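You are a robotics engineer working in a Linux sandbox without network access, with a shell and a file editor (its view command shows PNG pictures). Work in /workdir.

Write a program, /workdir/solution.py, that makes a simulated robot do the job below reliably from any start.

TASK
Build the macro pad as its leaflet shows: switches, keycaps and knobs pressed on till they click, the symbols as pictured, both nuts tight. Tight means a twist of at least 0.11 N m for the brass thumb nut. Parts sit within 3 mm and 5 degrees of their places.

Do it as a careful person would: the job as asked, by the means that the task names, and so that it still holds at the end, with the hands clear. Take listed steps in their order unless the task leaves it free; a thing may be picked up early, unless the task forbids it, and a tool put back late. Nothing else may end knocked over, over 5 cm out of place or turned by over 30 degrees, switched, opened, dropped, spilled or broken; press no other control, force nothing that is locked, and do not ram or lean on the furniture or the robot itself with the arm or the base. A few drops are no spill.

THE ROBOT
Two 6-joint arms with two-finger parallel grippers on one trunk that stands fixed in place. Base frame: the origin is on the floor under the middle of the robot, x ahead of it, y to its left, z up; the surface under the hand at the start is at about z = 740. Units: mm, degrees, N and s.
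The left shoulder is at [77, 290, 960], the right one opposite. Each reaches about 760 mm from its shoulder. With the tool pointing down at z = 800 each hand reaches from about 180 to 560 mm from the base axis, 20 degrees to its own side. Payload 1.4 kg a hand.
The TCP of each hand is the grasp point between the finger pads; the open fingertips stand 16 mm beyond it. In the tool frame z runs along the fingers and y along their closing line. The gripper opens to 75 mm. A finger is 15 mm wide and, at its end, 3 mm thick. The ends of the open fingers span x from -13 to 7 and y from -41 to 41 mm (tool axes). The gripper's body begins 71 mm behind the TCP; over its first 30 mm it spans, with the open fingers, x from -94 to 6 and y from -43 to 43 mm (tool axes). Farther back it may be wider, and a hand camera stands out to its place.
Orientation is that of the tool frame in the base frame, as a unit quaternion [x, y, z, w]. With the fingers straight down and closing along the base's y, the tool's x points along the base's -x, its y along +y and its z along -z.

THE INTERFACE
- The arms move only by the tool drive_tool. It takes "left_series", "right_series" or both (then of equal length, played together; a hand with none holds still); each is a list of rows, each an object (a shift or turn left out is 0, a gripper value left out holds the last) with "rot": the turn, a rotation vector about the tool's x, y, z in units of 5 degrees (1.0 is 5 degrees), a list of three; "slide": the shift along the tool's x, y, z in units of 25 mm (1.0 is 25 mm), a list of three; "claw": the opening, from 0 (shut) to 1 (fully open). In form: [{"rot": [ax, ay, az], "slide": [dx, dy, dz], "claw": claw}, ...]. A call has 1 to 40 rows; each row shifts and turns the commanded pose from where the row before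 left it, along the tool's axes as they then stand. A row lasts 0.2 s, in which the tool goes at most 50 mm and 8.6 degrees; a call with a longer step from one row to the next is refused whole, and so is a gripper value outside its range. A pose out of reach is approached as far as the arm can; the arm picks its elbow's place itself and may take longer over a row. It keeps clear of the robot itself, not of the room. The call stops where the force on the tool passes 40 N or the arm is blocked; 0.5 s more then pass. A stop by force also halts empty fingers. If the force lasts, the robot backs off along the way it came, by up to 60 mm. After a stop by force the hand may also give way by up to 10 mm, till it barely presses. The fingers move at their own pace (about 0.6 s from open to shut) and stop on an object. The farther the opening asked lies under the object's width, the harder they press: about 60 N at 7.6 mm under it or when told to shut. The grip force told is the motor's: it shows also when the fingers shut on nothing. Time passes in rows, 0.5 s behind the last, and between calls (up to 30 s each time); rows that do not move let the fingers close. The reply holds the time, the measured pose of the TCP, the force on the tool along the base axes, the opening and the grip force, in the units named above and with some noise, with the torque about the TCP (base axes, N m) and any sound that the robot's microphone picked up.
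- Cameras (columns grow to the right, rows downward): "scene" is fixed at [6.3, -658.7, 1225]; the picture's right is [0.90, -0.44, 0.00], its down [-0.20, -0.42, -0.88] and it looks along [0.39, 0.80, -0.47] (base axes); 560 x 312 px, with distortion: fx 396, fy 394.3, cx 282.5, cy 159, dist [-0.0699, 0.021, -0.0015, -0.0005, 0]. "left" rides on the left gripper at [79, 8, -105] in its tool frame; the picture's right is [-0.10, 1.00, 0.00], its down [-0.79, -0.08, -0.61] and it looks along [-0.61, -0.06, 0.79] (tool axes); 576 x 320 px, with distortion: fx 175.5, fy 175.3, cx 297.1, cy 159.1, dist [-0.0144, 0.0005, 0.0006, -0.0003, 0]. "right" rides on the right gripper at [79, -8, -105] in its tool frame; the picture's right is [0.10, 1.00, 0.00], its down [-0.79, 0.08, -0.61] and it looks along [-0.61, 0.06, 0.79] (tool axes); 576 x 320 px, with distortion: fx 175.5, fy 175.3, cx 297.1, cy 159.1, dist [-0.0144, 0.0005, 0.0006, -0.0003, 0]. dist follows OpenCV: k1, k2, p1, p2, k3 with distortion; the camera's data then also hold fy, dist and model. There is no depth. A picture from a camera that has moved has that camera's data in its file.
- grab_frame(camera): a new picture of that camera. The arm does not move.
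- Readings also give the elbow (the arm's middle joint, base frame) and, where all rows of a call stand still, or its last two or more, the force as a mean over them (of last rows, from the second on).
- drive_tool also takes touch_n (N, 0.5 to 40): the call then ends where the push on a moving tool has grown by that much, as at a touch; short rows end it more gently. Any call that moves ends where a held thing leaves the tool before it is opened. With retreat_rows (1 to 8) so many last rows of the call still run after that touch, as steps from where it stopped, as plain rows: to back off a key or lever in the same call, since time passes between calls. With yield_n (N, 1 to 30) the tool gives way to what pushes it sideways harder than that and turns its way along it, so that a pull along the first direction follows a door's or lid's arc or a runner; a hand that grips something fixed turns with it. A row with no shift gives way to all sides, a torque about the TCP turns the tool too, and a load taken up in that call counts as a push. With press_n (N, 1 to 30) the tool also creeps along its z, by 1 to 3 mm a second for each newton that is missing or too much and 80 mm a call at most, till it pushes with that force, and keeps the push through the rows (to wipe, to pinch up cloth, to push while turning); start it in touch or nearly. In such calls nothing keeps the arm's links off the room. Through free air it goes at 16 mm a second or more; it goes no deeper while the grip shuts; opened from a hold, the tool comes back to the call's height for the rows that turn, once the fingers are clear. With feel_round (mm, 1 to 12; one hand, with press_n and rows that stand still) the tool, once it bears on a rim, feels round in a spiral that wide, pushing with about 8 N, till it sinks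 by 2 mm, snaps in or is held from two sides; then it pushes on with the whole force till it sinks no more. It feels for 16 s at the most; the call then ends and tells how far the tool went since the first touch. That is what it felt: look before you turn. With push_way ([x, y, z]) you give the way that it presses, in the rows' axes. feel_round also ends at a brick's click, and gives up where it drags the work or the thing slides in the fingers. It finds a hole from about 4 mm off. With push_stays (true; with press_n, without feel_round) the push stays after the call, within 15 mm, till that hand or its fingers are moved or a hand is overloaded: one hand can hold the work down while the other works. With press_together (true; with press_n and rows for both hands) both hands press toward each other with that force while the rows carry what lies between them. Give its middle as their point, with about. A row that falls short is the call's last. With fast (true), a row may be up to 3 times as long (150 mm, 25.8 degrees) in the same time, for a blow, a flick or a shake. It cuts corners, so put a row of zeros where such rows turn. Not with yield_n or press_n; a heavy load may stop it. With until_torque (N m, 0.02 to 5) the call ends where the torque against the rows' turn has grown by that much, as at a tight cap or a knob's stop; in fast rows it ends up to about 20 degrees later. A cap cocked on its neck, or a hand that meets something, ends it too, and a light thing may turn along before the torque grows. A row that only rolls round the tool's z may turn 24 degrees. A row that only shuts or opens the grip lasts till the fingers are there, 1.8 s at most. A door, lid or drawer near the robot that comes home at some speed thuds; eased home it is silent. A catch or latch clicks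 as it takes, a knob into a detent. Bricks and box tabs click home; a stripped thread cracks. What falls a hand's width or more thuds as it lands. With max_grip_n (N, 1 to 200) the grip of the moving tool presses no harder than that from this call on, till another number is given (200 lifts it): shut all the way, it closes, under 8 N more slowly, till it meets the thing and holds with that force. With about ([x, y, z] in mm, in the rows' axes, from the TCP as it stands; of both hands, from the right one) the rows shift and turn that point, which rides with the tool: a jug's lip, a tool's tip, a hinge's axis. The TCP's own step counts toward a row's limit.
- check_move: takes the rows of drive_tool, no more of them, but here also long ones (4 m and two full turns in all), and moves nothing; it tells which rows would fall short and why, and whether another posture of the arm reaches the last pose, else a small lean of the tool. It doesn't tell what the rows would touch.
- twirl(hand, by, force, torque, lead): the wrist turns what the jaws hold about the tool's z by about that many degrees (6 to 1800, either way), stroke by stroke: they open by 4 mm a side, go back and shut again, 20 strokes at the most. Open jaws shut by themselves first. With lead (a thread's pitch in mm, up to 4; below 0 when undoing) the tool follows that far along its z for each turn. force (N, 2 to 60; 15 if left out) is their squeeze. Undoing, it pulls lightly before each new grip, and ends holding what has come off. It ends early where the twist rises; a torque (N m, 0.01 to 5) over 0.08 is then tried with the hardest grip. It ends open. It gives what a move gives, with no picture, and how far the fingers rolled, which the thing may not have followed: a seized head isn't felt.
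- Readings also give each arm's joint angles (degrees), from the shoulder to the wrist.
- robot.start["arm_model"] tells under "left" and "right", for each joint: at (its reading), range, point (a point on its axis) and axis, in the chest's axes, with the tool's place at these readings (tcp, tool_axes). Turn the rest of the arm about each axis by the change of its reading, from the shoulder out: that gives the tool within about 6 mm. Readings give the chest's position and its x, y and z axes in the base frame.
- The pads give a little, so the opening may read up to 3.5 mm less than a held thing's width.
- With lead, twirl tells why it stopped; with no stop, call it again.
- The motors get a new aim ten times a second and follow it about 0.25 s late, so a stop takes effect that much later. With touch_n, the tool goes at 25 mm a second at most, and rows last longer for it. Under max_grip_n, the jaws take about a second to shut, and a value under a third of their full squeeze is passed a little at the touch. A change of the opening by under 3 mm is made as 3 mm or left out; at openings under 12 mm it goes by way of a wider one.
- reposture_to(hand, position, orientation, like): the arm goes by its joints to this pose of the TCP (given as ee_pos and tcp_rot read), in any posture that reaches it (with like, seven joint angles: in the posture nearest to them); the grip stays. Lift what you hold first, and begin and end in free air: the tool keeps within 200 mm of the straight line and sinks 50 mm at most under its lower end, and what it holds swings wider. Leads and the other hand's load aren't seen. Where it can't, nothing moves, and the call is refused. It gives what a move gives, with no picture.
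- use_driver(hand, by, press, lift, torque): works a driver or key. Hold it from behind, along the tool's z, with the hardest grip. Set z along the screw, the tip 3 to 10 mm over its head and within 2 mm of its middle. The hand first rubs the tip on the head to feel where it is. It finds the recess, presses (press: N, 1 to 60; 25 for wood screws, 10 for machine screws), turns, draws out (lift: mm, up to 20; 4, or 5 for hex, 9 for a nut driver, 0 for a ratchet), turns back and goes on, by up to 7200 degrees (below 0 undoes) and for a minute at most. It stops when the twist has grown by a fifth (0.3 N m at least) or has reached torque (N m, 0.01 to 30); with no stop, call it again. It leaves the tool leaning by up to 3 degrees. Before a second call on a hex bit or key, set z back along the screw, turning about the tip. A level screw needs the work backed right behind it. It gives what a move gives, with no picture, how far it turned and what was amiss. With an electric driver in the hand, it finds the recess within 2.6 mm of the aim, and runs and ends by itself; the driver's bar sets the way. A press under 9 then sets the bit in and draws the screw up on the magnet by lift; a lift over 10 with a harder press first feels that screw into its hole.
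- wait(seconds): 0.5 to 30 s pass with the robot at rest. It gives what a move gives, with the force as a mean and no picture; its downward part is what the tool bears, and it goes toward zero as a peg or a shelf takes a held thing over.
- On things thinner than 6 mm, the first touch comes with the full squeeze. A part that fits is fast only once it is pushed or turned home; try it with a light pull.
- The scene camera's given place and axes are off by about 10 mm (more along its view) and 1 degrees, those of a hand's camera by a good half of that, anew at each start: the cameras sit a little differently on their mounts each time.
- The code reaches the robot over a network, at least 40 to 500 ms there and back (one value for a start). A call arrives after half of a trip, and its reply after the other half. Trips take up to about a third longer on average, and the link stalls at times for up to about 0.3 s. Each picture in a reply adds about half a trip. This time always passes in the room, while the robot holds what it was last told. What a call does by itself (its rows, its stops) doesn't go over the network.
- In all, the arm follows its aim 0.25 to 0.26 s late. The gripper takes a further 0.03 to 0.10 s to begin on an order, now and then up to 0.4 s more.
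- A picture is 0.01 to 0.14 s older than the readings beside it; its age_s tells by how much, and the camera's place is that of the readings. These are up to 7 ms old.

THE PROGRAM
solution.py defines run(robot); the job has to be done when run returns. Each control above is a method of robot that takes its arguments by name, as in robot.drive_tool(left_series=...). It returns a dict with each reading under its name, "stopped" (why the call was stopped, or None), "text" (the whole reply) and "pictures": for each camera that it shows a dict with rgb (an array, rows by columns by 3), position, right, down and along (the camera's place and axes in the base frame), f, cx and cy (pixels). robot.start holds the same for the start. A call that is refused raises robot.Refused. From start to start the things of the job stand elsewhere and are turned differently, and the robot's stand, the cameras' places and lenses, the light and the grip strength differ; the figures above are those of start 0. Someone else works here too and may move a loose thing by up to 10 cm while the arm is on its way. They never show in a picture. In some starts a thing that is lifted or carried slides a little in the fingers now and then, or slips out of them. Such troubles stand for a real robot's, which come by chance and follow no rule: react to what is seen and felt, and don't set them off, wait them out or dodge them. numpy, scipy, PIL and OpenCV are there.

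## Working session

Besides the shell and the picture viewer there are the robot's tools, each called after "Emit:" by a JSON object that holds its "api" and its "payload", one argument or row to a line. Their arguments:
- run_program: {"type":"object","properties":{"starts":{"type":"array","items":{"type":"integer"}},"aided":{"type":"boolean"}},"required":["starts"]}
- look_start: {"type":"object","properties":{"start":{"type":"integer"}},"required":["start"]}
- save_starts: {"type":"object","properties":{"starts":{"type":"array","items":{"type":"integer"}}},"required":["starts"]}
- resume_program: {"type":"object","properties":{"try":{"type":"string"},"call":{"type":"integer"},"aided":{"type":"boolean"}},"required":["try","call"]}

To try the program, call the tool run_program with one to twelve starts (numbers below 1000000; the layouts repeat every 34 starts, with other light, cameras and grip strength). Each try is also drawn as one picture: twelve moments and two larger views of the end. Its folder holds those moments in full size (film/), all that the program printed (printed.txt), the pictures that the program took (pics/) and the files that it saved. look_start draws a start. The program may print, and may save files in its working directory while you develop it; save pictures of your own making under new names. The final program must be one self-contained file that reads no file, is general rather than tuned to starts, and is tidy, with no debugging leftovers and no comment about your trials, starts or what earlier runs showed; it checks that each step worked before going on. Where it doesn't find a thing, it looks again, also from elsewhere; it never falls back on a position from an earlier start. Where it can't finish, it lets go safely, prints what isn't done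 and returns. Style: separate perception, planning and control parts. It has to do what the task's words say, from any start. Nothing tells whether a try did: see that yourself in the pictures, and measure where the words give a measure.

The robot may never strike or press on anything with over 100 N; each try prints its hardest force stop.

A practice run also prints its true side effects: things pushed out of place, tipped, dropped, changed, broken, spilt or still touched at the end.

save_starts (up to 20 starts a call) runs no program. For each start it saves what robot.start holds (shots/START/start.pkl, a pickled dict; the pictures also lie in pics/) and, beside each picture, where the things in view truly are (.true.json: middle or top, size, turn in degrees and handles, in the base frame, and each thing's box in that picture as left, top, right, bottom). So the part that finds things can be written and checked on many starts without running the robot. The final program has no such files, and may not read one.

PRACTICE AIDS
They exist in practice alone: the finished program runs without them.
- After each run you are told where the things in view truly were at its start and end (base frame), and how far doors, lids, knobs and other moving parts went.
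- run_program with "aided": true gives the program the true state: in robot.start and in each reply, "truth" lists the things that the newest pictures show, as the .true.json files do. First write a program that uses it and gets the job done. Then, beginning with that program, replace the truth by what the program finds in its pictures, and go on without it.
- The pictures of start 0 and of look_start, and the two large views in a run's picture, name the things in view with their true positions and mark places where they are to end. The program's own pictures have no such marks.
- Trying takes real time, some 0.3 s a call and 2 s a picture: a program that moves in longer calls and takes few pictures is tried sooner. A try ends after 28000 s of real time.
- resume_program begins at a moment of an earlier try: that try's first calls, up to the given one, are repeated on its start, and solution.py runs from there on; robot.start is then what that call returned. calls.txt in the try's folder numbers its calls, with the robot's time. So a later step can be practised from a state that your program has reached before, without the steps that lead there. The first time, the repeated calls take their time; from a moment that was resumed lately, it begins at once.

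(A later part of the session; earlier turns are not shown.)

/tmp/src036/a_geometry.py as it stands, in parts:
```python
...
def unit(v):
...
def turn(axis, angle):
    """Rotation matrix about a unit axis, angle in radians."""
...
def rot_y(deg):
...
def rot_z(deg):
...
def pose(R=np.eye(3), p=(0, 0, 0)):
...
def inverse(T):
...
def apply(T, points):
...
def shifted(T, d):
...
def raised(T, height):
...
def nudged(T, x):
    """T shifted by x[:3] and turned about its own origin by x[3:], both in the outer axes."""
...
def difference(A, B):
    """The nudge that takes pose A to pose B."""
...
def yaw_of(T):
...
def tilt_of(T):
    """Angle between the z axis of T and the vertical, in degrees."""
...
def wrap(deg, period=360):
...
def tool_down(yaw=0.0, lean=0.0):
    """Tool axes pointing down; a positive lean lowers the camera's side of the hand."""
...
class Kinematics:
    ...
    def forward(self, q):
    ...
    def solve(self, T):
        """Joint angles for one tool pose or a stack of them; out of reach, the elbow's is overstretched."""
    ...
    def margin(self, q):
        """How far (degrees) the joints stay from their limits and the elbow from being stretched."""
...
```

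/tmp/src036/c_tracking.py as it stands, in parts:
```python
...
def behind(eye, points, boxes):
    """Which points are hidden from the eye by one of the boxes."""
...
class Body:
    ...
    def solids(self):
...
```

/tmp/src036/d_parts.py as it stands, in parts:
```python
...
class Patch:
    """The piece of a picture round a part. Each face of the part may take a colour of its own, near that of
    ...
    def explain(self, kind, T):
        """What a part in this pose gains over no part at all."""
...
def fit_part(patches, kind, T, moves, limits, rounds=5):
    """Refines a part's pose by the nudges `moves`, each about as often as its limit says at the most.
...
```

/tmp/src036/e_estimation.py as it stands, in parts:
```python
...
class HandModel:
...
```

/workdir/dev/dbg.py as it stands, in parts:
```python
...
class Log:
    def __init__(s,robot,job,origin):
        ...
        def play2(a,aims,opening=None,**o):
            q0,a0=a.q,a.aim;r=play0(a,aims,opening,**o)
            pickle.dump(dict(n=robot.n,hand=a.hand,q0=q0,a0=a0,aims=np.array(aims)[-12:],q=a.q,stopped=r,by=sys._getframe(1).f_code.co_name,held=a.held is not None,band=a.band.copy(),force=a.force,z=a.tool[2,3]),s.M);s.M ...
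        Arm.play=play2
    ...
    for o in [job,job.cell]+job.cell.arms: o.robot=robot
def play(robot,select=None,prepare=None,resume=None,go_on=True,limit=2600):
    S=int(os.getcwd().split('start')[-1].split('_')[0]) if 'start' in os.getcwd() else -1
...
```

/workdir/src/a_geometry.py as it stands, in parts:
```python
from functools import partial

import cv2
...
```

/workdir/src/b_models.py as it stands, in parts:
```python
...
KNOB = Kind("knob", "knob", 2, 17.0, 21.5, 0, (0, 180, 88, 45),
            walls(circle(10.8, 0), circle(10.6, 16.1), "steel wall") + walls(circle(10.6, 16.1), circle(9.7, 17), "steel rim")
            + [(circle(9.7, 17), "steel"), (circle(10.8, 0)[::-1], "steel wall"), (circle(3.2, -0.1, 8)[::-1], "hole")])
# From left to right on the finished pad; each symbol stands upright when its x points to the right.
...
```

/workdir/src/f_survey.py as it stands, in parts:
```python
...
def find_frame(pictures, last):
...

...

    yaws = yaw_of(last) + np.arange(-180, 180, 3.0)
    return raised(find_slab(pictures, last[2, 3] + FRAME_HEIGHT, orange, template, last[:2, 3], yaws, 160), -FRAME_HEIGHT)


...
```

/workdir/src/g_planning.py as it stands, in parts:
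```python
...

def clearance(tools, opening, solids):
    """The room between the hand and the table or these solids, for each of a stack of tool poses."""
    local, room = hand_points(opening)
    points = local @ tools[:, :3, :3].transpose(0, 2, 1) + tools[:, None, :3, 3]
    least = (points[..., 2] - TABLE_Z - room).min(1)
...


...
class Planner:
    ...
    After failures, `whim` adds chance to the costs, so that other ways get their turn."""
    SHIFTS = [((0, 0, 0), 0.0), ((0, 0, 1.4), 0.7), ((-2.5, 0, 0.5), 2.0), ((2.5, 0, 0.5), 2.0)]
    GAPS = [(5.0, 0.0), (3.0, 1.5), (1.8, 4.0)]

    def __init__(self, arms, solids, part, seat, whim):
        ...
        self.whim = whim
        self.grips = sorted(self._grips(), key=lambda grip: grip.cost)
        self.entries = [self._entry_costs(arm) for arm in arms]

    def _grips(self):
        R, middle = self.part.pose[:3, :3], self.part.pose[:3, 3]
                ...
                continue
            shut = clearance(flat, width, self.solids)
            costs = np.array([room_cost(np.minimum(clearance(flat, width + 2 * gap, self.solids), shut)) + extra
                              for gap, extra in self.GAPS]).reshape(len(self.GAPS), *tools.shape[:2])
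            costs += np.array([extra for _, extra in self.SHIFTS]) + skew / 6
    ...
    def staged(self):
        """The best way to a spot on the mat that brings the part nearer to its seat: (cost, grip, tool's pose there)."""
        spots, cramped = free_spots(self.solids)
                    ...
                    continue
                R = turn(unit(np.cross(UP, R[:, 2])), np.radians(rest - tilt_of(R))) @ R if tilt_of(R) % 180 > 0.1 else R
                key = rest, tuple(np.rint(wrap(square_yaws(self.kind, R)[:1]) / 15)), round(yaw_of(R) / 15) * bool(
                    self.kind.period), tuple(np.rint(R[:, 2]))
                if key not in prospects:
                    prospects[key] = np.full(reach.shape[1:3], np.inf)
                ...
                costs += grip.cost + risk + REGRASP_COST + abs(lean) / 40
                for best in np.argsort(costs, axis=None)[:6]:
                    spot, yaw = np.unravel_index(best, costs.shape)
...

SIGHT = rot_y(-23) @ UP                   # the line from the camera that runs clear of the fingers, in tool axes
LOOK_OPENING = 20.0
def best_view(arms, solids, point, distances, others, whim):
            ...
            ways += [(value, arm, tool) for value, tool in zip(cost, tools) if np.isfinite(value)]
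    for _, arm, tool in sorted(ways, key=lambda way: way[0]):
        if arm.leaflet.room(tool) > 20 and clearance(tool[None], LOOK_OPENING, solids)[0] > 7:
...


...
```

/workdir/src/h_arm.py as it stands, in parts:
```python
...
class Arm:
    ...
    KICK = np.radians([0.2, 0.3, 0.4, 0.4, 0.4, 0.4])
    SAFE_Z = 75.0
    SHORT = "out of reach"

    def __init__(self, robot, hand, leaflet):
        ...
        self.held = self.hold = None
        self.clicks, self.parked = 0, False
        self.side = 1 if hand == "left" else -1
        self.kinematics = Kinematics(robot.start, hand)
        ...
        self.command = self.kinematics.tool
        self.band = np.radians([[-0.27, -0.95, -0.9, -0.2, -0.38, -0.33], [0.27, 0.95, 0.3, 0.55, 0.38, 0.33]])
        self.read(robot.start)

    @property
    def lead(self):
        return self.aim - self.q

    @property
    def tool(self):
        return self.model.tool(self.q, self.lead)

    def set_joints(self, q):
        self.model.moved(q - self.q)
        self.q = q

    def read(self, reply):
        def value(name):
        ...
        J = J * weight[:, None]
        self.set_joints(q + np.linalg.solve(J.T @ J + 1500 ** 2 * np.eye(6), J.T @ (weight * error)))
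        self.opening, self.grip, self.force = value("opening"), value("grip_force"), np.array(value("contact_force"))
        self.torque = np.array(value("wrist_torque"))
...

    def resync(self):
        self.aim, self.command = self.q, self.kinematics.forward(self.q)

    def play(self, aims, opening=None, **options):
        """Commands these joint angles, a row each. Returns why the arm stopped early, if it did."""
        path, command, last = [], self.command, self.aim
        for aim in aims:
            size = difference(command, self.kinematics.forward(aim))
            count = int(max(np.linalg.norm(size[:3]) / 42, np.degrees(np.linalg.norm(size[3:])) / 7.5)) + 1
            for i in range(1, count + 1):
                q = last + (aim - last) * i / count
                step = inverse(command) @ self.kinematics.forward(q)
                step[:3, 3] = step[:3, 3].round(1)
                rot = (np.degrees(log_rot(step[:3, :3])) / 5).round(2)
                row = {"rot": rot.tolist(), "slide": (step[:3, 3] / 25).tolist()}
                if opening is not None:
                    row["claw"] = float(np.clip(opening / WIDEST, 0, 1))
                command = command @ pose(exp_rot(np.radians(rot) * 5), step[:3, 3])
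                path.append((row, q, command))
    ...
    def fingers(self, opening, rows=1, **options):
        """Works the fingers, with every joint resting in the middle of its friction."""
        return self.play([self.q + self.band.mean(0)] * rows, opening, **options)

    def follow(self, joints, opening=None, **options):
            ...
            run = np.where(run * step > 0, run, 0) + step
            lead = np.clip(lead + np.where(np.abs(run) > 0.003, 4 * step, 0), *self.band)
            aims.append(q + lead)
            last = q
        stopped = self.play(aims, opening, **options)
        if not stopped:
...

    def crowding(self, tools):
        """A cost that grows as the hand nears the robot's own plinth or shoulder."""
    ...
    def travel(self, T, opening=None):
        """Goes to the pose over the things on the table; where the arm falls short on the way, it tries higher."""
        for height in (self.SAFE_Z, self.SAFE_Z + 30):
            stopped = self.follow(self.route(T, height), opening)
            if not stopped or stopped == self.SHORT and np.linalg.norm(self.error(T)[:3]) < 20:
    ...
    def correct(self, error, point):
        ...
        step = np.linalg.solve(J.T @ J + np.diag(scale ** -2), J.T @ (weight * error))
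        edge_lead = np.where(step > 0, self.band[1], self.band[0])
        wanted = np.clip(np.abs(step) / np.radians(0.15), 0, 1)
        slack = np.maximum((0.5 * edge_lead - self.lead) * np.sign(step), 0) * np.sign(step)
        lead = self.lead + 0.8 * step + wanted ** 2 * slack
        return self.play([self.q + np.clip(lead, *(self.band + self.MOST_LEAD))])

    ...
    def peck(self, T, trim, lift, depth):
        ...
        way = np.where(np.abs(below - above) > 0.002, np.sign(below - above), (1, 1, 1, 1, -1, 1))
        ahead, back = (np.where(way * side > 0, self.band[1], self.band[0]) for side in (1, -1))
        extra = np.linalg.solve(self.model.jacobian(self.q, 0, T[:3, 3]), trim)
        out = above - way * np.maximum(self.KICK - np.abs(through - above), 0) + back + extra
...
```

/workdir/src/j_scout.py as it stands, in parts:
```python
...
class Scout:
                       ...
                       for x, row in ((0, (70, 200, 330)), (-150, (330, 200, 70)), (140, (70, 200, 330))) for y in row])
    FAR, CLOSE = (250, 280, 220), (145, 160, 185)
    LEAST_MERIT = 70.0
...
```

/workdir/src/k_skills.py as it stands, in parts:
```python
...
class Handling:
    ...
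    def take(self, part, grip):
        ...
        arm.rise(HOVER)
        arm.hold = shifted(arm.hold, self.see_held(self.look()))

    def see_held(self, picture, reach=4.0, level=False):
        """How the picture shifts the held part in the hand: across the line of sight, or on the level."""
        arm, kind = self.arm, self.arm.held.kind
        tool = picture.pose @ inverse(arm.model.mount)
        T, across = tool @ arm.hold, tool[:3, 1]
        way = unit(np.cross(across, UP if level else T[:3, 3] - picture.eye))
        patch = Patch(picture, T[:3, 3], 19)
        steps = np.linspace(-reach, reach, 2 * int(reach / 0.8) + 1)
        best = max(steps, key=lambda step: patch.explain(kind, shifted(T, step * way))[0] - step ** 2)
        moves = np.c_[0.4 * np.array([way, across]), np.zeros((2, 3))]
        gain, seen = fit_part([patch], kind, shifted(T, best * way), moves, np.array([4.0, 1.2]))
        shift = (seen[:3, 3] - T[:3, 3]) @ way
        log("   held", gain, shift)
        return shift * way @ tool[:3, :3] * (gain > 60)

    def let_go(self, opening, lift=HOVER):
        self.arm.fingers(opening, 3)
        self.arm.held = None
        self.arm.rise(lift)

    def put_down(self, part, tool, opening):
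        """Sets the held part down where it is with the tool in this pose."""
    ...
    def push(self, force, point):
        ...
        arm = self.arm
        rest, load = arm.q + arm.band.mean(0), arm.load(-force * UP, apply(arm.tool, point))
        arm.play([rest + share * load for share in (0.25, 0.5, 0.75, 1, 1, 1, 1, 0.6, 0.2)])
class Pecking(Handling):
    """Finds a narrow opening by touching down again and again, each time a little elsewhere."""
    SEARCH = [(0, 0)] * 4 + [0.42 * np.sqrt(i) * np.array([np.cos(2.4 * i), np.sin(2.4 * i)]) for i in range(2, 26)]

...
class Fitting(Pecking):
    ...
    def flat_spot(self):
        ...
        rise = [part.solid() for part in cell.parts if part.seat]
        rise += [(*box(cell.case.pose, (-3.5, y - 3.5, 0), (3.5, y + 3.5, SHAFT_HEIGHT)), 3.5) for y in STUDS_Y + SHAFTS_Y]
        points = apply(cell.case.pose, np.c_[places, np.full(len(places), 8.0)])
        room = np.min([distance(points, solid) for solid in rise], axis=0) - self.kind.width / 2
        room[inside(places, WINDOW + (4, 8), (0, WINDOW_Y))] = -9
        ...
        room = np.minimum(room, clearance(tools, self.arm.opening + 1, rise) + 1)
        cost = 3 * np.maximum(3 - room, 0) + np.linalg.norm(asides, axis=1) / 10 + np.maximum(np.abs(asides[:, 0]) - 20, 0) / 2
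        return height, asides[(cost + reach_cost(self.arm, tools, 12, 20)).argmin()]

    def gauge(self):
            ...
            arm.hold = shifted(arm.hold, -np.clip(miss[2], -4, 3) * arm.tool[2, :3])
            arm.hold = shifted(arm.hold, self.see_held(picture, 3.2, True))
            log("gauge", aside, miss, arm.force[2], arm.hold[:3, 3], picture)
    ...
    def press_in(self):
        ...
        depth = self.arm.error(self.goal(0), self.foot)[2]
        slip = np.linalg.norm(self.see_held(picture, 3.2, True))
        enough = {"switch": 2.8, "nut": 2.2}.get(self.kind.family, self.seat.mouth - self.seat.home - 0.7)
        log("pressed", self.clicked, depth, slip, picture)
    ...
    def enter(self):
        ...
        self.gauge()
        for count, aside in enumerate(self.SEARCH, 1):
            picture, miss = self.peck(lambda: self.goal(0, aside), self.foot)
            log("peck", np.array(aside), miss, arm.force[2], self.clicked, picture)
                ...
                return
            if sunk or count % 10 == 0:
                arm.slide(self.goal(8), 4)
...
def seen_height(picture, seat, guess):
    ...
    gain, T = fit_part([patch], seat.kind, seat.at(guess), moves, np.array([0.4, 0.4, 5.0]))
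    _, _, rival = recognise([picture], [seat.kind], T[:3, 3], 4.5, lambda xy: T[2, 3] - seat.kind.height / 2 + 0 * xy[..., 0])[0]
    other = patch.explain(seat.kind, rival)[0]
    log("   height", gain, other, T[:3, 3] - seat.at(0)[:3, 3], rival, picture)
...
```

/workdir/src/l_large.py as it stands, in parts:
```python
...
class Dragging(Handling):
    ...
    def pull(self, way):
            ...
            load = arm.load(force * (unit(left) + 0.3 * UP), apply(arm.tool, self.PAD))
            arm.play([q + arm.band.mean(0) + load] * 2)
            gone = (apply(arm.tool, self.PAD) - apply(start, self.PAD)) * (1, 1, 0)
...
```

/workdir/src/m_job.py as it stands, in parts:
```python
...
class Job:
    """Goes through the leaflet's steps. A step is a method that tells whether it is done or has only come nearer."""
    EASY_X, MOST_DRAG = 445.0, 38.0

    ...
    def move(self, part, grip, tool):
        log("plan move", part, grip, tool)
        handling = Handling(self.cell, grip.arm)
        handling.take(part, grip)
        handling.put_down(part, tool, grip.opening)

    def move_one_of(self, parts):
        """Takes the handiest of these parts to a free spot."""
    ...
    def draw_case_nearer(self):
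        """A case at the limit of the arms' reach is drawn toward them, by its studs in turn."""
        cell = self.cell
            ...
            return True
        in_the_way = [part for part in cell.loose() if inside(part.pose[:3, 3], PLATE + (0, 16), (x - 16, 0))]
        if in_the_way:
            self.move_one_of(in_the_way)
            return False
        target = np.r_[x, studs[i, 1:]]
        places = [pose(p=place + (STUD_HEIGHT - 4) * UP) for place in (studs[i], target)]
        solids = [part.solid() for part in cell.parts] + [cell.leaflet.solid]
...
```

```bash
cd /workdir/dev; cat gm.py; echo ------; cat far.py; echo ------; cat mv2.py; echo ------; cat tl.py; echo -----; cat ed.py; cat ../solution.py
```

```text
from off import *
def gmap(n,foot,yaws=(0,30,60)):
    r=R(n);j=Job(r);c=j.cell;o=np.array([t for t in r.truth if 'frame' in t['name']][0]['centre'])+[60,0,-13]
    for a in c.arms: a.model.begin(pose(p=o))
    c.leaflet.stand((foot,0),0);out=[f'{n} {o} foot {foot}']
    Y=np.arange(450,-451,-30)
    for x in list(range(300,119,-20))+[-130,-150,-170,-190,-210,-230,-250]:
        row='';row2=''
        for y in Y:
            if distance(np.array([x,y,-5.]),c.leaflet.solid)<12: row+=' ';row2+=' ';continue
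            k=0
            for yaw in yaws:
                p=Part([(500,KEYCAPS[0],resting(KEYCAPS[0],rot_z(yaw),np.array([x,y,0.])))])
                P=Planner.__new__(Planner);P.arms,P.solids,P.part,P.kind,P.whim=c.arms,c.solids(),p,p.kind,j.whim
                k+=next(P._grips(),None) is not None
            row+=str(k)
            row2+='+' if best_view(c.arms,c.solids(),np.array([x,y,-4.]),Scout.CLOSE,[],j.whim)[0] else '.'
        out.append(f'{x:4d} {row}   {row2}')
    return '\n'.join(out)
if __name__=='__main__':
    from multiprocessing import Pool
    for x in Pool(2).starmap(gmap,[(19,203),(18,203),(0,220),(5,230)]): print(x)
------
from off import *
n=18
r=R(n);j=Job(r);c=j.cell;o=np.array([t for t in r.truth if 'frame' in t['name']][0]['centre'])+[60,0,-13]
for a in c.arms: a.model.begin(pose(p=o))
c.leaflet.stand((203,0),0)
print([(t['name'],(np.array(t['centre'])-o).round().tolist(),t['yaw']) for t in r.truth if t['centre'][0]>640])
a=c.arms[1];print(np.abs(a.kinematics.links),a.kinematics.wrist,np.degrees(a.kinematics.low),np.degrees(a.kinematics.high),np.degrees(a.kinematics.offsets))
t=[t for t in r.truth if 'white' in t['name']][0];P=np.array(t['centre'])-o
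for cx in (55,17):
  c.case.pose=pose(p=(cx,0,20))
  for yaw in (0,10,20,30,40):
    row=''
    for lean in (25,30,34,38,42,45,48):
        T=tool_poses(tool_down(yaw,lean),P,pad_point(lean)+[0,0,1.4])
        row+=f' | l{lean} m{a.margin(T):5.0f} c{clearance(T[None],24,c.solids())[0]:5.1f}'
    print(cx,yaw,row)
------
from mv import *
for S in (15,19):
    st=pickle.load(open(f'/workdir/shots/{S}/start.pkl','rb'));M=moves(38,S)
    for hand in HANDS:
        K=Kinematics(st,hand);X=[];Y=[]
        for i in range(len(M)-1):
            a,b=M[i],M[i+1]
            if a['hand']==hand and len(a['aims'])==4 and len(b['aims'])==4 and a['by']==b['by']=='follow':
                for m,s in ((a,np.sign(a['q']-b['q'])),(b,np.sign(b['q']-a['q']))):
                    T,J=K.jacobian(m['q']);X.append((m['n'],m['q'],s,m['aims'][-1]-m['q'],J,T))
        L=np.array([x[3] for x in X]);s=np.array([x[2] for x in X]);q=np.array([x[1] for x in X])
        reach=np.array([np.linalg.norm(x[5][:2,3]-K.points[0,:2]) for x in X])/400-1
        res=np.zeros_like(L)
        for j in range(6):
            A=np.c_[s[:,j],s[:,j]*reach,np.ones(len(s)),reach];c=np.linalg.lstsq(A,L[:,j],rcond=None)[0];res[:,j]=L[:,j]-A@c
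            print(S,hand,j,np.degrees(c),'res',np.degrees(res[:,j].std()).round(2),'pair corr',np.corrcoef(res[::2,j],res[1::2,j])[0,1].round(2))
        print(np.corrcoef(res.T))
        C=np.array([x[4]@r for x,r in zip(X,res)]);C[:,3:]=np.degrees(C[:,3:]);print('cart sd',C.std(0),'pair corr',[np.corrcoef(C[::2,j],C[1::2,j])[0,1].round(2) for j in range(6)],'next',[np.corrcoef(C[1:-1:2,j],C[2::2,j])[0,1].round(2) for j in range(6)])
------
from hs import *
import re
def one(a):
    run,S=a;M=run_pics(run,S);L=open(f'/workdir/runs/{int(run):03d}_start{S}/log.txt').read().splitlines();rows=[]
    for i,l in enumerate(L):
        if ' plan fit ' in l:
            kind=l.split('plan fit ')[1].split(' [')[0];kind=[k for k in KINDS if k.name==kind][0];lean=int(re.search(r' l(-?\d+)',l).group(1))
            if not kind.period: continue
            J=[]
            for x in L[i+1:]:
                if ' plan ' in x or 'TROUBLE' in x or 'DONE' in x: break
                J.append(x)
            c=[x for x in J if ' closed ' in x];p=[int(x.split()[0]) for x in J if ' peck ' in x]
            if not c or not p: continue
            n0=int(c[0].split()[0]);ns=[n for n in M if n0<n<p[0] and M[n]['hold'] is not None][:5];out=[];est=[];tt=[]
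            for n in ns:
                m=M[n];P=pic(m);tool,T,x=held_truth(m);across=tool[:3,1];way=unit(np.cross(across,T[:3,3]-P.eye));patch=Patch(P,T[:3,3],19)
                best=max(np.linspace(-4,4,11),key=lambda s:patch.explain(kind,shifted(T,s*way))[0]-s*s);T=shifted(T,best*way)
                roll=unit(np.cross(across,T[:3,2]))
                mv=np.vstack([np.c_[0.4*np.array([way,across]),np.zeros((2,3))],np.c_[np.zeros((2,3)),np.radians(2.5)*np.array([roll,across])]])
                g,U=fit_part([patch],kind,T,mv,np.array([4,1.2,LIM,LIM]),7);w=np.degrees(difference(T,U)[3:])
                out.append(f'{w@roll:3.0f},{w@across:3.0f} ({g:3.0f})');est.append((tilt_of(U),tilt_of(T),g,U[:2,2]));tt.append(x['tilt'] if x else np.nan)
            W=np.array([e[2] for e in est]).clip(1);v=np.degrees(np.linalg.norm(np.average([e[3] for e in est],0,W)))
            rows.append((np.nanmedian(tt),v,f'{S:>2} {n0:4d} {kind.name[:6]:6} l{lean:2d} true {np.nanmedian(tt):3.1f} est {v:3.1f} | '+' '.join(out)))
    return rows
LIM=1.0
if __name__=='__main__':
    from multiprocessing import Pool
    for r in sorted(sum(Pool(2).map(one,[(36,s) for s in (22,29,4,15,0,19)]),[])): print(r[2])
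-----
def sub(f,old,new,count=1):
    import glob
    p=glob.glob(f'/workdir/src/{f}_*.py')[0];s=open(p).read()
    assert s.count(old)>=1,(f,old[:60]);assert count==0 or s.count(old)==count,(f,s.count(old),old[:60])
    open(p,'w').write(s.replace(old,new))
def between(f,a,b,new):
    import glob
    p=glob.glob(f'/workdir/src/{f}_*.py')[0];s=open(p).read();assert s.count(a)==1,(s.count(a),a)
    i=s.index(a);j=s.index(b,i+1) if b else len(s);open(p,'w').write(s[:i]+new+s[j:])
import sys;sys.path.insert(0,'/workdir/dev')
from dbg import *
def run(robot):
    arm=Arm(robot,'left',Leaflet());K=arm.kinematics;rng=np.random.default_rng(0);rec=[]
    def measure(tag):
        q=arm.q.copy();L=[]
        for i in range(5):
            s=rng.choice([-1,1],6)*np.radians([1.5,2.5,2.5,2.5,2.5,2.5])
            for way in (1,-1):
                arm.play([q+way*s*k for k in (-1,-1,-.5,0,.3,.5)]);L.append(K.jacobian(arm.q)[1]@arm.lead);rec.append((arm.q,arm.lead,arm.force,arm.torque))
        arm.play([q]);m=np.mean(L,0);print(tag,'believed-true',m[:3],np.degrees(m[3:]))
    home=K.solve(pose(tool_down(0,15),(400,250,880)))
    arm.play([home]);measure('start')
    for k in range(3):
        T=K.forward(arm.q)
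        r=arm.play([K.solve(T@pose(rot_z(a*(-1)**k),(a/3*(k==1),0,a/3*(k==2)))) for a in range(5,60,5)],until_torque=0.02);print(r,arm.force,arm.torque)
        measure('after stop')
        T=K.forward(home);reply=robot.reposture_to(hand='left',position=T[:3,3].tolist(),orientation=Rotation.from_matrix(T[:3,:3]).as_quat().tolist(),like=np.degrees(np.insert(arm.q,2,0)).tolist())
        arm.read(reply);arm.command,arm.aim=T,home;print(notes(reply),reply['clock'],difference(T,K.forward(arm.q)))
        measure('after reposture')
    pickle.dump(rec,open('rec.pk','wb'))
```

```bash
cd /workdir/dev; cat > /tmp/e1.py <<'EOF'
from ed import *
# ---- arm: fixed friction model, re-anchoring
sub('h','''    SAFE_Z = 75.0
''','''    FRICTION = np.radians([0.28, 0.78, 0.47, 0.36, 0.45, 0.42])
    SAG = np.radians([0, -0.13, -0.15, 0.03, 0, 0])
    SAFE_Z = 75.0
''')
sub('h','''        self.clicks, self.parked = 0, False
''','''        self.clicks, self.parked, self.adrift = 0, False, False
''')
sub('h','''        self.band = np.radians([[-0.27, -0.95, -0.9, -0.2, -0.38, -0.33], [0.27, 0.95, 0.3, 0.55, 0.38, 0.33]])
''','')
sub('h','''    def set_joints(self, q):
        self.model.moved(q - self.q)
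        self.q = q

''','''    @property
    def rest(self):
        """The aim at which every joint stays in the middle of its friction."""
        return self.q + self.SAG

    def band(self, q):
        """The leads at which the joints begin to move either way; the shoulder's friction grows with the reach."""
        reach = np.linalg.norm(self.kinematics.forward(q)[:2, 3] - self.kinematics.points[0, :2])
        return self.SAG + np.outer((-1, 1), self.FRICTION * (1, 0.1 + 0.9 * reach / 400, 1, 1, 1, 1))

''')
sub('h','''        self.set_joints(q + np.linalg.solve(J.T @ J + 1500 ** 2 * np.eye(6), J.T @ (weight * error)))
''','''        q += np.linalg.solve(J.T @ J + 1500 ** 2 * np.eye(6), J.T @ (weight * error))
        self.model.moved(q - self.q)
        self.q = q
''')
between('h','    def resync(self):','    def play(','''    def resync(self):
        """After a stop, the command lies near the readings."""
        self.aim, self.command, self.adrift = self.q, self.kinematics.forward(self.q), True

    def anchor(self):
        """Sets the command to a known pose again, in free air."""
        self.rise(max(0, self.SAFE_Z - self.tool[2, 3]))
        aim, self.adrift = self.rest, False
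        T = self.kinematics.forward(aim)
        with suppress(self.robot.Refused):
            reply = self.robot.reposture_to(hand=self.hand, position=T[:3, 3].tolist(),
                                            orientation=Rotation.from_matrix(T[:3, :3]).as_quat().tolist(),
                                            like=np.degrees(np.insert(aim, 2, 0)).tolist())
            self.aim, self.command = aim, T
            self.read(reply)
            self.check_hold(reply["stopped"])

''')
sub('h','return self.play([self.q + self.band.mean(0)] * rows, opening, **options)','return self.play([self.rest] * rows, opening, **options)')
sub('h','''        """Works the fingers, with every joint resting in the middle of its friction."""
''','')
sub('h','4 * step, 0), *self.band)','4 * step, 0), *self.band(q))')
between('h','        stopped = self.play(aims, opening, **options)','    def crowding','''        return self.play(aims, opening, **options)

''')
sub('h','''        for height in (self.SAFE_Z, self.SAFE_Z + 30):
''','''        if self.adrift:
            self.anchor()
        for height in (self.SAFE_Z, self.SAFE_Z + 30):
''')
sub('h','''        edge_lead = np.where(step > 0, self.band[1], self.band[0])
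''','''        band = self.band(self.q)
        edge_lead = np.where(step > 0, band[1], band[0])
''')
sub('h','*(self.band + self.MOST_LEAD)','*(band + self.MOST_LEAD)')
sub('h','''        ahead, back = (np.where(way * side > 0, self.band[1], self.band[0]) for side in (1, -1))
''','''        ahead, back = (np.where(way * side < 0, *self.band(through)) for side in (1, -1))
''')
sub('k','rest, load = arm.q + arm.band.mean(0), arm.load','rest, load = arm.rest, arm.load')
sub('l','q + arm.band.mean(0) + load','q + arm.SAG + load')
sub('a','from functools import partial\n','from contextlib import suppress\nfrom functools import partial\nfrom itertools import product\n')
# ---- views
between('g','SIGHT = rot_y(-23)','    for _, arm, tool in sorted(ways','''SIGHTS = [(rot_y(-23) @ UP, 0.0), (rot_y(-6) @ UP, 3.0)]   # lines from the camera clear of the fingers; their cost
LOOK_OPENING = 20.0


def best_view(arms, solids, point, distances, others, whim):
    """The arm and the tool's pose for a picture of the point, from another side than these pictures."""
    ways = []
    for arm, (rank, far), (sight, extra) in product(arms, enumerate(distances), SIGHTS):
        tools = tool_poses(DOWN[:, 2:].reshape(-1, 3, 3), point, arm.model.mount[:3, 3] + far * sight)
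        rays = tools[:, :3, :3] @ sight
        cost = reach_cost(arm, tools, 0) + 2 * arm.crowding(tools) + whim(len(tools))
        cost += extra + 2 * rank + 3 * arm.parked + ((np.degrees(np.arccos(-rays[:, 2])) - 35) / 14) ** 2
        cost += tools[:, :2, 0] @ (np.clip(point[:2], -BOARD + 60, BOARD - 60) - point[:2]) / 60
        for other in others:
            cost += 8 * np.exp(-((rays - unit(point - other.eye)) ** 2).sum(1) / 0.5 ** 2)
        cost += 10 * behind(point - 3 * UP, point - far * rays, [solid[:2] for solid in solids])
        ways += [(value, arm, tool) for value, tool in zip(cost, tools) if np.isfinite(value)]
''')
sub('j','(145, 160, 185)','(145, 160, 185, 210, 240)')
# ---- grips as a last resort
sub('g','''def clearance(tools, opening, solids):
    """The room between the hand and the table or these solids, for each of a stack of tool poses."""
    local, room = hand_points(opening)
''','''def clearance(tools, opening, solids, care=1.0):
    """The spare room between the hand and the table or these solids, for each of a stack of tool poses."""
    local, room = hand_points(opening)
    room = care * room
''')
sub('g','((2.5, 0, 0.5), 2.0)]','((2.5, 0, 0.5), 2.0),\n              ((2.5, 0, 3.5), 9.0)]')
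sub('g','self.grips = sorted(self._grips(), key=lambda grip: grip.cost)','self.grips = sorted(list(self._grips(1.0)) or self._grips(0.3), key=lambda grip: grip.cost)')
sub('g','def _grips(self):','def _grips(self, care):')
sub('g','''            shut = clearance(flat, width, self.solids)
            costs = np.array([room_cost(np.minimum(clearance(flat, width + 2 * gap, self.solids), shut)) + extra
''','''            shut = clearance(flat, width, self.solids, care)
            costs = np.array([room_cost(np.minimum(clearance(flat, width + 2 * gap, self.solids, care), shut)) + extra
''')
sub('m','''        in_the_way = [part for part in cell.loose() if inside(part.pose[:3, 3], PLATE + (0, 16), (x - 16, 0))]
        if in_the_way:
            self.move_one_of(in_the_way)
''','''        in_the_way = [part for part in cell.loose() if inside(part.pose[:3, 3], PLATE + (0, 16), (x - 16, 0))]
        beyond = [part for part in cell.loose() if self.failures < 3 and abs(part.pose[1, 3]) < PLATE[1]
                  and part.pose[0, 3] - CASE_X + far > self.FARTHEST_X - self.EASY_X]
        if in_the_way or beyond:
            self.move_one_of(in_the_way + beyond)
''')
sub('m','EASY_X, MOST_DRAG = 445.0, 38.0','EASY_X, FARTHEST_X, MOST_DRAG = 445.0, 655.0, 38.0')
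sub('m','''        """A case at the limit of the arms' reach is drawn toward them, by its studs in turn."""''','''        """A case at the limit of the arms' reach is drawn toward them, by its studs in turn. Parts that lie in
        its way, or far beyond it, are fetched first."""''')
# ---- held part: roll
between('k','    def see_held(','    def let_go(','''    def see_held(self, picture, reach=4.0, level=False):
        """Refines the held part's pose in the hand: shifts it across the line of sight, or on the level, and
        lets one with sloping sides roll between the pads. Returns how far it was shifted."""
        arm, kind = self.arm, self.arm.held.kind
        tool = picture.pose @ inverse(arm.model.mount)
        T, across = tool @ arm.hold, tool[:3, 1]
        way = unit(np.cross(across, UP if level else T[:3, 3] - picture.eye))
        roll = unit(np.cross(across, T[:3, 2])) * bool(kind.period and tilt_of(T) < 15)
        patch = Patch(picture, T[:3, 3], 19)
        steps = np.linspace(-reach, reach, 2 * int(reach / 0.8) + 1)
        best = max(steps, key=lambda step: patch.explain(kind, shifted(T, step * way))[0] - step ** 2)
        moves = np.array([np.r_[0.4 * way, 0, 0, 0], np.r_[0.4 * across, 0, 0, 0], np.r_[0, 0, 0, 0.04 * roll]])
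        gain, seen = fit_part([patch], kind, shifted(T, best * way), moves, np.array([4.0, 1.2, 0.7]), 6)
        change = difference(T, seen) * (gain > 60)
        hold = inverse(tool) @ nudged(T, np.r_[(change[:3] @ way) * way, change[3:]])
        sides = apply(hold, kind.points)[:, 1]
        arm.hold = shifted(hold, (0, -(sides.min() + sides.max()) / 2, 0))
        log("   held", gain, change[:3] @ way, np.degrees(change[3:] @ roll), np.degrees(np.arcsin(arm.hold[1, 2])))
        return abs(change[:3] @ way)

''')
sub('k','        arm.hold = shifted(arm.hold, self.see_held(self.look()))\n','        self.see_held(self.look())\n',3)
sub('k','arm.hold = shifted(arm.hold, self.see_held(picture, 3.2, True))','self.see_held(picture, 3.2, True)')
sub('k','slip = np.linalg.norm(self.see_held(picture, 3.2, True))','slip = self.see_held(picture, 3.2, True)')
sub('k','{"switch": 2.8, "nut": 2.2}','{"switch": 2.1, "nut": 2.2}')
sub('k','for i in range(2, 26)]','for i in range(2, 19)]')
sub('k','''        for count, aside in enumerate(self.SEARCH, 1):
            picture''','''        stretch = rot_z(self.yaw)[:2, :2] * (1 + max(self.lean, 0) / 60, 1)
        for count, aside in enumerate(np.array(self.SEARCH) @ stretch.T, 1):
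            picture''')
sub('k','if sunk or count % 10 == 0:','if sunk or count == 10:')
sub('m','''        log("plan move", part, grip, tool)
        handling = Handling(self.cell, grip.arm)
        handling.take(part, grip)
        handling.put_down(part, tool, grip.opening)
''','''        log("plan move", part, grip, tool)
        handling = Handling(self.cell, grip.arm)
        handling.take(part, grip)
        handling.put_down(part, tool, grip.opening)
        part.lost |= not grip.square
''')
EOF
python /tmp/e1.py 2>&1 || PYTHONPATH=. python /tmp/e1.py; sed -i 's/band=a.band.copy()/band=a.band(a.q)/' dbg.py; sed -i 's/P._grips()/P._grips(1.0)/' gm.py; grep -n "band" ../src/*.py; cat dry.py off.py
```

```text
Traceback (most recent call last):
  File "/tmp/e1.py", line 1, in <module>
    from ed import *
ModuleNotFoundError: No module named 'ed'
../src/h_arm.py:49:    def band(self, q):
../src/h_arm.py:139:            lead = np.clip(lead + np.where(np.abs(run) > 0.003, 4 * step, 0), *self.band(q))
../src/h_arm.py:228:        band = self.band(self.q)
../src/h_arm.py:229:        edge_lead = np.where(step > 0, band[1], band[0])
../src/h_arm.py:233:        return self.play([self.q + np.clip(lead, *(band + self.MOST_LEAD))])
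../src/h_arm.py:257:        ahead, back = (np.where(way * side < 0, *self.band(through)) for side in (1, -1))
from off import *
def dry(n):
    r=R(n);j=Job(r);c=j.cell;o=np.array([t for t in r.truth if 'frame' in t['name']][0]['centre'])+[60,0,-13];out=[];t0=time.process_time()
    for a in c.arms: a.model.begin(pose(p=o))
    c.leaflet.stand((220,0),0)
    for t in r.truth:
        k=[k for k in KINDS if k.name in t['name']]
        if k:
            p=np.array(t['centre'])-o;Rm=rot_z(t['yaw'])@rot_x(t['tilt']);T=resting(k[0],Rm,p);T[2,3]=max(T[2,3],p[2]);c.parts.append(Part([(500,k[0],T)]))
    def move(part,grip,tool):
        T=tool@grip.hold;rest=min(part.kind.rests,key=lambda r:abs(r-tilt_of(T))-6*(r==0));Rm=T[:3,:3]
        if tilt_of(T)%180>.1: Rm=turn(unit(np.cross(UP,Rm[:,2])),np.radians(rest-tilt_of(T)))@Rm
        out.append(f'm{tilt_of(part.pose):.0f}>{tilt_of(T):.0f}');part.pose=resting(part.kind,Rm,T[:3,3])
    j.move=move;j.free_hands=lambda:None;j.scout.search=lambda *a:None
    Handling.take=lambda s,p,g:setattr(s.arm,'held',p);Cell.use=lambda s,a:None
    def fit(s):
        m=s.arm.margin(Fitting.goal(s,0)) if 0 else 0
        s.part.seat=s.seat;s.arm.held=None;c.update_case()
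    Fitting.fit=fit
    def drag(s,y,target,yaw,lean):
        stud,pivot=apply(c.case.pose,[(0,y,0),(0,-y,0)]);along=unit(target-pivot)*np.sign(y);c.case.pose=pose(np.c_[np.cross(along,UP),along,UP],target-y*along);out.append(f'd{lean:.0f}')
    Dragging.drag=drag
    def on(s): c.framed=True;c.update_case()
    Framing.put_on=on;Tightening.tighten=lambda s:None
    def lg(tag,*w):
        if tag=='plan fit': out.append(f'{w[0].kind.name[0]}{w[2]:.0f}')
        if tag=='TROUBLE': out.append('!'+str(w[0])[:9].replace(' ',''));j.failures+=4
        if tag=='plan frame': out.append(f'F{w[0]:.0f}')
        if tag=='plan stroke': out.append(f'S{w[1]:.0f}/{w[2]-w[3]:.0f}')
    lib.log=lg;lib.print=lambda *a:None
    for name,step in j.steps()[2:]:
        if not j.persist(step): out.append('XX'+name.replace(' ','')[:7])
    return f'{n} x{o[0]+55:.0f} {len(c.parts)} '+' '.join(out)+f' t{time.process_time()-t0:.0f}'
if __name__=='__main__':
    from multiprocessing import Pool
    for x in Pool(2).imap(dry,list(map(int,sys.argv[1:]))): print(x,flush=True)
# offline: first locate on the start pictures, and plans for all layouts
from dbg import *
os.chdir('/workdir');import tr
class R:
    Refused=KeyError
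    def __init__(s,n): s.start=pickle.load(open(f'/workdir/shots/{n}/start.pkl','rb'));s.truth=tr.truth(n)
def bear(n):
    r=R(n);c=Cell(r);pics={k:Picture(v) for k,v in r.start['pictures'].items()};ok=[]
    for a in c.arms:
        p=pics[a.hand];ok.append(a.model.fit_mount(p,a.opening));c.mask(a,p);p.pose=p.reported
    B=find_board(pics.values(),740.);o=np.array([t for t in r.truth if 'frame' in t['name']][0]['centre'])+[60,0,-13];out=[]
    for a in c.arms:
        a.model.begin(B);k=1 if c.locate(a,pics[a.hand]) else 2 if c.locate(a,pics[a.hand],6) else 0
        out.append((k,round((c.board.found+c.case.found+c.frame.found)/(1+c.board.seen+c.case.seen+c.frame.seen),2),int(c.case.lost),int(c.frame.lost),(inverse(a.model.base)[:2,3]-o[:2]).round().astype(int).tolist()))
    return n,[int(x) for x in ok],(B[:2,3]-o[:2]).round(),yaw_of(B).round(),out
if __name__=='__main__':
    from multiprocessing import Pool
    for x in Pool(2).map(bear,range(36)): print(*x)
```

```bash
cd /workdir; cat > dev/build.py <<'EOF'
import glob,re,ast,sys
text=''.join(open(f).read() for f in sorted(glob.glob('/workdir/src/[a-z]_*.py')))
text=''.join(l for l in text.splitlines(True) if not re.match(r'\s*log\(',l))
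ast.parse(text)
open(sys.argv[1] if len(sys.argv)>1 else '/workdir/solution.py','w').write(text)
for i,l in enumerate(text.splitlines(),1):
    if len(l)>120: print(i,len(l),l.strip()[:70])
print(len(text.splitlines()),'lines')
EOF
cat > dev/stub.py <<'EOF'
import sys;sys.path.insert(0,'/workdir/dev')
from dbg import *
def run(robot): play(robot,None,limit=2400)
EOF
cd dev; python - <<'EOF'
from ed import *
sub('a','from contextlib import suppress\n','''"""Builds the macro pad: five switches, the frame, two thumb nuts, five keycaps and two knobs.

Perception  fits drawn models of the board, the case, the frame and the parts to the hand cameras' pictures,
            and learns from them where the hands truly are.
Planning    chooses views, grips and places where a part is put down to be turned over or gripped anew.
Control     drives the soft arms, feels each part into its seat and checks every step before the next.
"""
from contextlib import suppress
''')
EOF
python build.py /tmp/built.py; python -m pyflakes /tmp/built.py 2>&1 | head; (time python dry.py 18 19 3 10 21 24) 2>&1 | tail -12; python -c "import threadpoolctl; print('tpc')"; nproc
```

```text
347 126 walls(circle(10.8, 0), circle(10.6, 16.1), "steel wall") + walls(circl
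1188 122 return raised(find_slab(pictures, last[2, 3] + FRAME_HEIGHT, orange, t
1517 121 """The best way to a spot on the mat that brings the part nearer to it
1528 121 R = turn(unit(np.cross(UP, R[:, 2])), np.radians(rest - tilt_of(R))) @
2368 123 rise += [(*box(cell.case.pose, (-3.5, y - 3.5, 0), (3.5, y + 3.5, SHAF
2374 127 cost = 3 * np.maximum(3 - room, 0) + np.linalg.norm(asides, axis=1) / 
2459 129 _, _, rival = recognise([picture], [seat.kind], T[:3, 3], 4.5, lambda 
2860 lines
python3.13: No module named pyflakes
18 x580 14 !apartca d38 d38 s2 s3 s4 s4 s4 F3 n1 S20/125 n2 S10/125 m0>0 r5 m0>0 g2 !apartca !apartca XXthewhit y3 b3 k1 k1 t27
19 x530 14 m0>0 d20 d0 s2 s2 s2 s1 s3 F1 n0 S10/120 n3 S0/180 r1 g1 m0>0 w2 y2 m0>0 b2 k0 k1 t32
3 x530 14 d0 d0 s0 s0 s0 s1 m105>85 m80>0 s1 F1 n0 S0/185 n13 S10/125 r6 g1 m0>0 w1 y5 b2 k1 k7 t27
10 x530 14 m0>0 d0 d0 s0 s0 s0 s1 s2 F1 n0 S0/185 m180>100 m90>10 n0 S10/125 m180>100 m100>30 r1 m0>0 g1 w9 m46>1 y1 m0>0 b2 k1 k1 t41
21 x530 14 m0>0 d0 d20 s0 s0 s0 s0 s3 F0 n0 S0/185 n2 S10/125 m0>0 r0 m0>0 g1 m0>0 w1 y3 m0>0 b1 k0 k1 t29
24 x530 14 d20 d0 s2 s2 s3 s3 m81>81 m80>0 s1 F1 n1 S10/120 n2 S0/180 r1 m0>0 g1 m0>0 w2 y1 b2 k0 k0 t31

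real	1m45.610s
user	3m5.952s
sys	0m1.148s
2Traceback (most recent call last):
  File "<string>", line 1, in <module>
    import threadpoolctl; print('tpc')
    ^^^^^^^^^^^^^^^^^^^^
ModuleNotFoundError: No module named 'threadpoolctl'
```

```bash
cd /workdir/dev; cat > far2.py <<'EOF'
from off import *
n=18
r=R(n);j=Job(r);c=j.cell;o=np.array([t for t in r.truth if 'frame' in t['name']][0]['centre'])+[60,0,-13]
for a in c.arms: a.model.begin(pose(p=o))
c.leaflet.stand((203,0),0)
print(o,[(t['name'],(np.array(t['centre'])-o).round().tolist(),t['yaw']) for t in r.truth if t['centre'][0]>600])
t=[t for t in r.truth if 'white' in t['name']][0];P=np.array(t['centre'])-o
for a in c.arms:
  for yaw in (-30,-15,0,8,15,22,30,40,49):
    row=''
    for lean in (30,38,45,50):
        T=tool_poses(tool_down(yaw,lean),P,pad_point(lean)+[2.5,0,3.5])
        row+=f' | l{lean} m{a.margin(T):5.0f} {a.margin(raised(T,22)):5.0f} c{clearance(T[None],28,c.solids(),0.3)[0]:5.1f} {clearance(T[None],28,c.solids()[:1],0.3)[0]:5.1f}'
    print(a.hand,yaw,row)
EOF
python far2.py
```

```text
[525. -20. 752.] [('blue keycap', [84.0, -281.0, 6.0], 112.0), ('red keycap', [176.0, -286.0, -6.0], -43.0), ('white keycap', [155.0, -35.0, -6.0], 49.0)]
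left -30  | l30 m  -57   -58 c  6.2   6.2 | l38 m  -40   -40 c  1.1   6.1 | l45 m  -26   -27 c -8.1   3.9 | l50 m  -18   -18 c -7.7  -7.7
left -15  | l30 m  -59   -60 c  6.2   6.2 | l38 m  -42   -42 c  1.1   6.1 | l45 m  -29   -29 c -0.2   3.9 | l50 m  -20   -20 c -7.7  -7.7
left 0  | l30 m  -63   -64 c  6.2   6.2 | l38 m  -48   -48 c  6.1   6.1 | l45 m  -36   -36 c  3.9   3.9 | l50 m  -28   -28 c -7.7  -7.7
left 8  | l30 m  -67   -68 c  6.2   6.2 | l38 m  -53   -53 c  4.6   6.1 | l45 m  -41   -42 c  3.9   3.9 | l50 m  -34   -34 c -7.7  -7.7
left 15  | l30 m  -69   -69 c  6.2   6.2 | l38 m  -58   -59 c  1.1   6.1 | l45 m  -48   -48 c -0.2   3.9 | l50 m  -41   -41 c -7.7  -7.7
left 22  | l30 m  -69   -69 c  6.2   6.2 | l38 m  -64   -65 c  1.1   6.1 | l45 m  -55   -56 c -8.1   3.9 | l50 m  -49   -49 c -7.7  -7.7
left 30  | l30 m  -69   -69 c  6.2   6.2 | l38 m  -69   -69 c  1.1   6.1 | l45 m  -65   -66 c -6.9   3.9 | l50 m  -60   -61 c -7.7  -7.7
left 40  | l30 m  -69   -69 c  6.2   6.2 | l38 m  -69   -69 c  1.1   6.1 | l45 m  -69   -69 c -5.1   3.9 | l50 m  -69   -69 c -7.7  -7.7
left 49  | l30 m  -69   -69 c  6.2   6.2 | l38 m  -69   -69 c  1.1   6.1 | l45 m  -69   -69 c -8.1   3.9 | l50 m  -69   -69 c -7.7  -7.7
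right -30  | l30 m  -50   -51 c  6.2   6.2 | l38 m  -39   -40 c  1.1   6.1 | l45 m  -31   -32 c -8.1   3.9 | l50 m  -26   -26 c -7.7  -7.7
right -15  | l30 m  -42   -42 c  6.2   6.2 | l38 m  -28   -29 c  1.1   6.1 | l45 m  -18   -18 c -0.2   3.9 | l50 m   -4    -5 c -7.7  -7.7
right 0  | l30 m  -36   -37 c  6.2   6.2 | l38 m  -21   -22 c  6.1   6.1 | l45 m    5     4 c  3.9   3.9 | l50 m   22    22 c -7.7  -7.7
right 8  | l30 m  -34   -35 c  6.2   6.2 | l38 m  -19   -19 c  4.6   6.1 | l45 m   13    12 c  3.9   3.9 | l50 m   27    27 c -7.7  -7.7
right 15  | l30 m  -33   -34 c  6.2   6.2 | l38 m  -17   -18 c  1.1   6.1 | l45 m   16    15 c -0.2   3.9 | l50 m   30    30 c -7.7  -7.7
right 22  | l30 m  -33   -34 c  6.2   6.2 | l38 m  -17   -18 c  1.1   6.1 | l45 m   17    16 c -8.1   3.9 | l50 m   30    30 c -7.7  -7.7
right 30  | l30 m  -34   -34 c  6.2   6.2 | l38 m  -18   -18 c  1.1   6.1 | l45 m   15    15 c -6.9   3.9 | l50 m   29    29 c -7.7  -7.7
right 40  | l30 m  -35   -36 c  6.2   6.2 | l38 m  -20   -20 c  1.1   6.1 | l45 m    9     8 c -5.1   3.9 | l50 m   25    25 c -7.7  -7.7
right 49  | l30 m  -38   -39 c  6.2   6.2 | l38 m  -23   -24 c  1.1   6.1 | l45 m  -12   -12 c -8.1   3.9 | l50 m   17    16 c -7.7  -7.7
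```

```bash
cd /workdir/dev; cat >> far2.py <<'EOF'
for foot in (203,220):
  c.leaflet.stand((foot,0),0)
  k=KEYCAPS[0];p=Part([(500,k,resting(k,rot_z(49),P))]);c.parts=[p]
  pl=j.planner(p);print([(g.arm.hand,g.yaw,g.lean,g.opening,g.cost) for g in pl.grips]);print(pl.staged())
  T=tool_poses(tool_down(0,45),p.pose[:3,3],pad_point(45)+[2.5,0,3.5]);a=c.arms[1];print(p.pose[:3,3],reach_cost(a,T),a.crowding(T),[clearance(T[None],w,c.solids(p),.3) for w in (25,28.7,31,35)])
EOF
python far2.py | tail -n +20
```

```text
[('right', np.float64(15.0), np.float64(45.0), np.float64(34.71050247325904), np.float64(10.053239529776402)), ('right', np.float64(0.0), np.float64(45.0), np.float64(35.11168124399637), np.float64(10.788822457260377))]
(inf, None, None)
[155.   -35.    -5.65] 4.937839615143865 0.0 [array([4.27]), array([4.27]), array([4.27]), array([4.27])]
[('right', np.float64(15.0), np.float64(45.0), np.float64(34.71050247325904), np.float64(10.053239529776402)), ('right', np.float64(0.0), np.float64(45.0), np.float64(35.11168124399637), np.float64(10.788822457260377))]
(inf, None, None)
[155.   -35.    -5.65] 4.937839615143865 0.0 [array([4.27]), array([4.27]), array([4.27]), array([4.27])]
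```

```bash
cd /workdir/dev; python - <<'EOF'
from ed import *
sub('g','np.argsort(costs, axis=None)[:6]:','np.argsort(costs, axis=None)[:6 + 400 // len(self.grips)]:')
sub('g','''        """The best way to a spot on the mat that brings the part nearer to its seat: (cost, grip, tool's pose there)."""''','''        """The best way to a spot on the mat that brings the part nearer to its seat: (cost, grip, tool's pose)."""''')
sub('g','''                R = turn(unit(np.cross(UP, R[:, 2])), np.radians(rest - tilt_of(R))) @ R if tilt_of(R) % 180 > 0.1 else R
                key = rest, tuple(np.rint(wrap(square_yaws(self.kind, R)[:1]) / 15)), round(yaw_of(R) / 15) * bool(
                    self.kind.period), tuple(np.rint(R[:, 2]))
''','''                if tilt_of(R) % 180 > 0.1:
                    R = turn(unit(np.cross(UP, R[:, 2])), np.radians(rest - tilt_of(R))) @ R
                yaws = np.r_[square_yaws(self.kind, R)[:1], yaw_of(R) * bool(self.kind.period)]
                key = rest, *np.rint(wrap(yaws) / 15), *np.rint(R[:, 2])
''')
sub('b','''            walls(circle(10.8, 0), circle(10.6, 16.1), "steel wall") + walls(circle(10.6, 16.1), circle(9.7, 17), "steel rim")
''','''            walls(circle(10.8, 0), circle(10.6, 16.1), "steel wall")
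            + walls(circle(10.6, 16.1), circle(9.7, 17), "steel rim")
''')
sub('f','''    return raised(find_slab(pictures, last[2, 3] + FRAME_HEIGHT, orange, template, last[:2, 3], yaws, 160), -FRAME_HEIGHT)
''','''    top = find_slab(pictures, last[2, 3] + FRAME_HEIGHT, orange, template, last[:2, 3], yaws, 160)
    return raised(top, -FRAME_HEIGHT)
''')
sub('k','''        rise += [(*box(cell.case.pose, (-3.5, y - 3.5, 0), (3.5, y + 3.5, SHAFT_HEIGHT)), 3.5) for y in STUDS_Y + SHAFTS_Y]
''','''        rise += [(*box(cell.case.pose, (-3.5, y - 3.5, 0), (3.5, y + 3.5, SHAFT_HEIGHT)), 3.5)
                 for y in STUDS_Y + SHAFTS_Y]
''')
sub('k','''        cost = 3 * np.maximum(3 - room, 0) + np.linalg.norm(asides, axis=1) / 10 + np.maximum(np.abs(asides[:, 0]) - 20, 0) / 2
        return height, asides[(cost + reach_cost(self.arm, tools, 12, 20)).argmin()]
''','''        cost = 3 * np.maximum(3 - room, 0) + np.maximum(np.abs(asides[:, 0]) - 20, 0) / 2
        cost += np.linalg.norm(asides, axis=1) / 10 + reach_cost(self.arm, tools, 12, 20)
        return height, asides[cost.argmin()]
''')
sub('k','''    _, _, rival = recognise([picture], [seat.kind], T[:3, 3], 4.5, lambda xy: T[2, 3] - seat.kind.height / 2 + 0 * xy[..., 0])[0]
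''','''    level = T[2, 3] - seat.kind.height / 2
    _, _, rival = recognise([picture], [seat.kind], T[:3, 3], 4.5, lambda xy: np.full(xy.shape[:-1], level))[0]
''')
EOF
python far2.py | tail -n +20 | cut -c1-200; python dry.py 18 1; python build.py /tmp/built.py; cp stub.py ../solution.py
```

```text
[('right', np.float64(15.0), np.float64(45.0), np.float64(34.71050247325904), np.float64(10.053239529776402)), ('right', np.float64(0.0), np.float64(45.0), np.float64(35.11168124399637), np.float64(10
(np.float64(23.897459528159455), <lib.Grip object at 0x7fdb00f0f610>, array([[  -0.61,    0.5 ,    0.61,   -6.37],
       [   0.35,    0.87,   -0.35, -171.32],
       [  -0.71,   -0.  ,   -0.71,   19.36],
       [   0.  ,    0.  ,    0.  ,    1.  ]]))
[155.   -35.    -5.65] 4.937839615143865 0.0 [array([4.27]), array([4.27]), array([4.27]), array([4.27])]
[('right', np.float64(15.0), np.float64(45.0), np.float64(34.71050247325904), np.float64(10.053239529776402)), ('right', np.float64(0.0), np.float64(45.0), np.float64(35.11168124399637), np.float64(10
(np.float64(23.897459528159455), <lib.Grip object at 0x7fdb00f3f100>, array([[  -0.61,    0.5 ,    0.61,   -6.37],
       [   0.35,    0.87,   -0.35, -171.32],
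       [  -0.71,   -0.  ,   -0.71,   19.36],
       [   0.  ,    0.  ,    0.  ,    1.  ]]))
[155.   -35.    -5.65] 4.937839615143865 0.0 [array([4.27]), array([4.27]), array([4.27]), array([4.27])]
18 x580 14 m0>0 d30 d20 s2 s3 s4 s4 s4 F3 n1 S20/125 n2 S10/125 m0>0 r3 m0>0 g2 m0>0 w2 y3 b3 k1 k1 t30
1 x480 14 d0 d0 s0 s1 s1 s2 s2 F0 n0 S0/185 m90>90 m90>10 n0 S0/185 r4 g2 w2 m0>0 y0 m0>0 b1 k0 k2 t32
2866 lines
```

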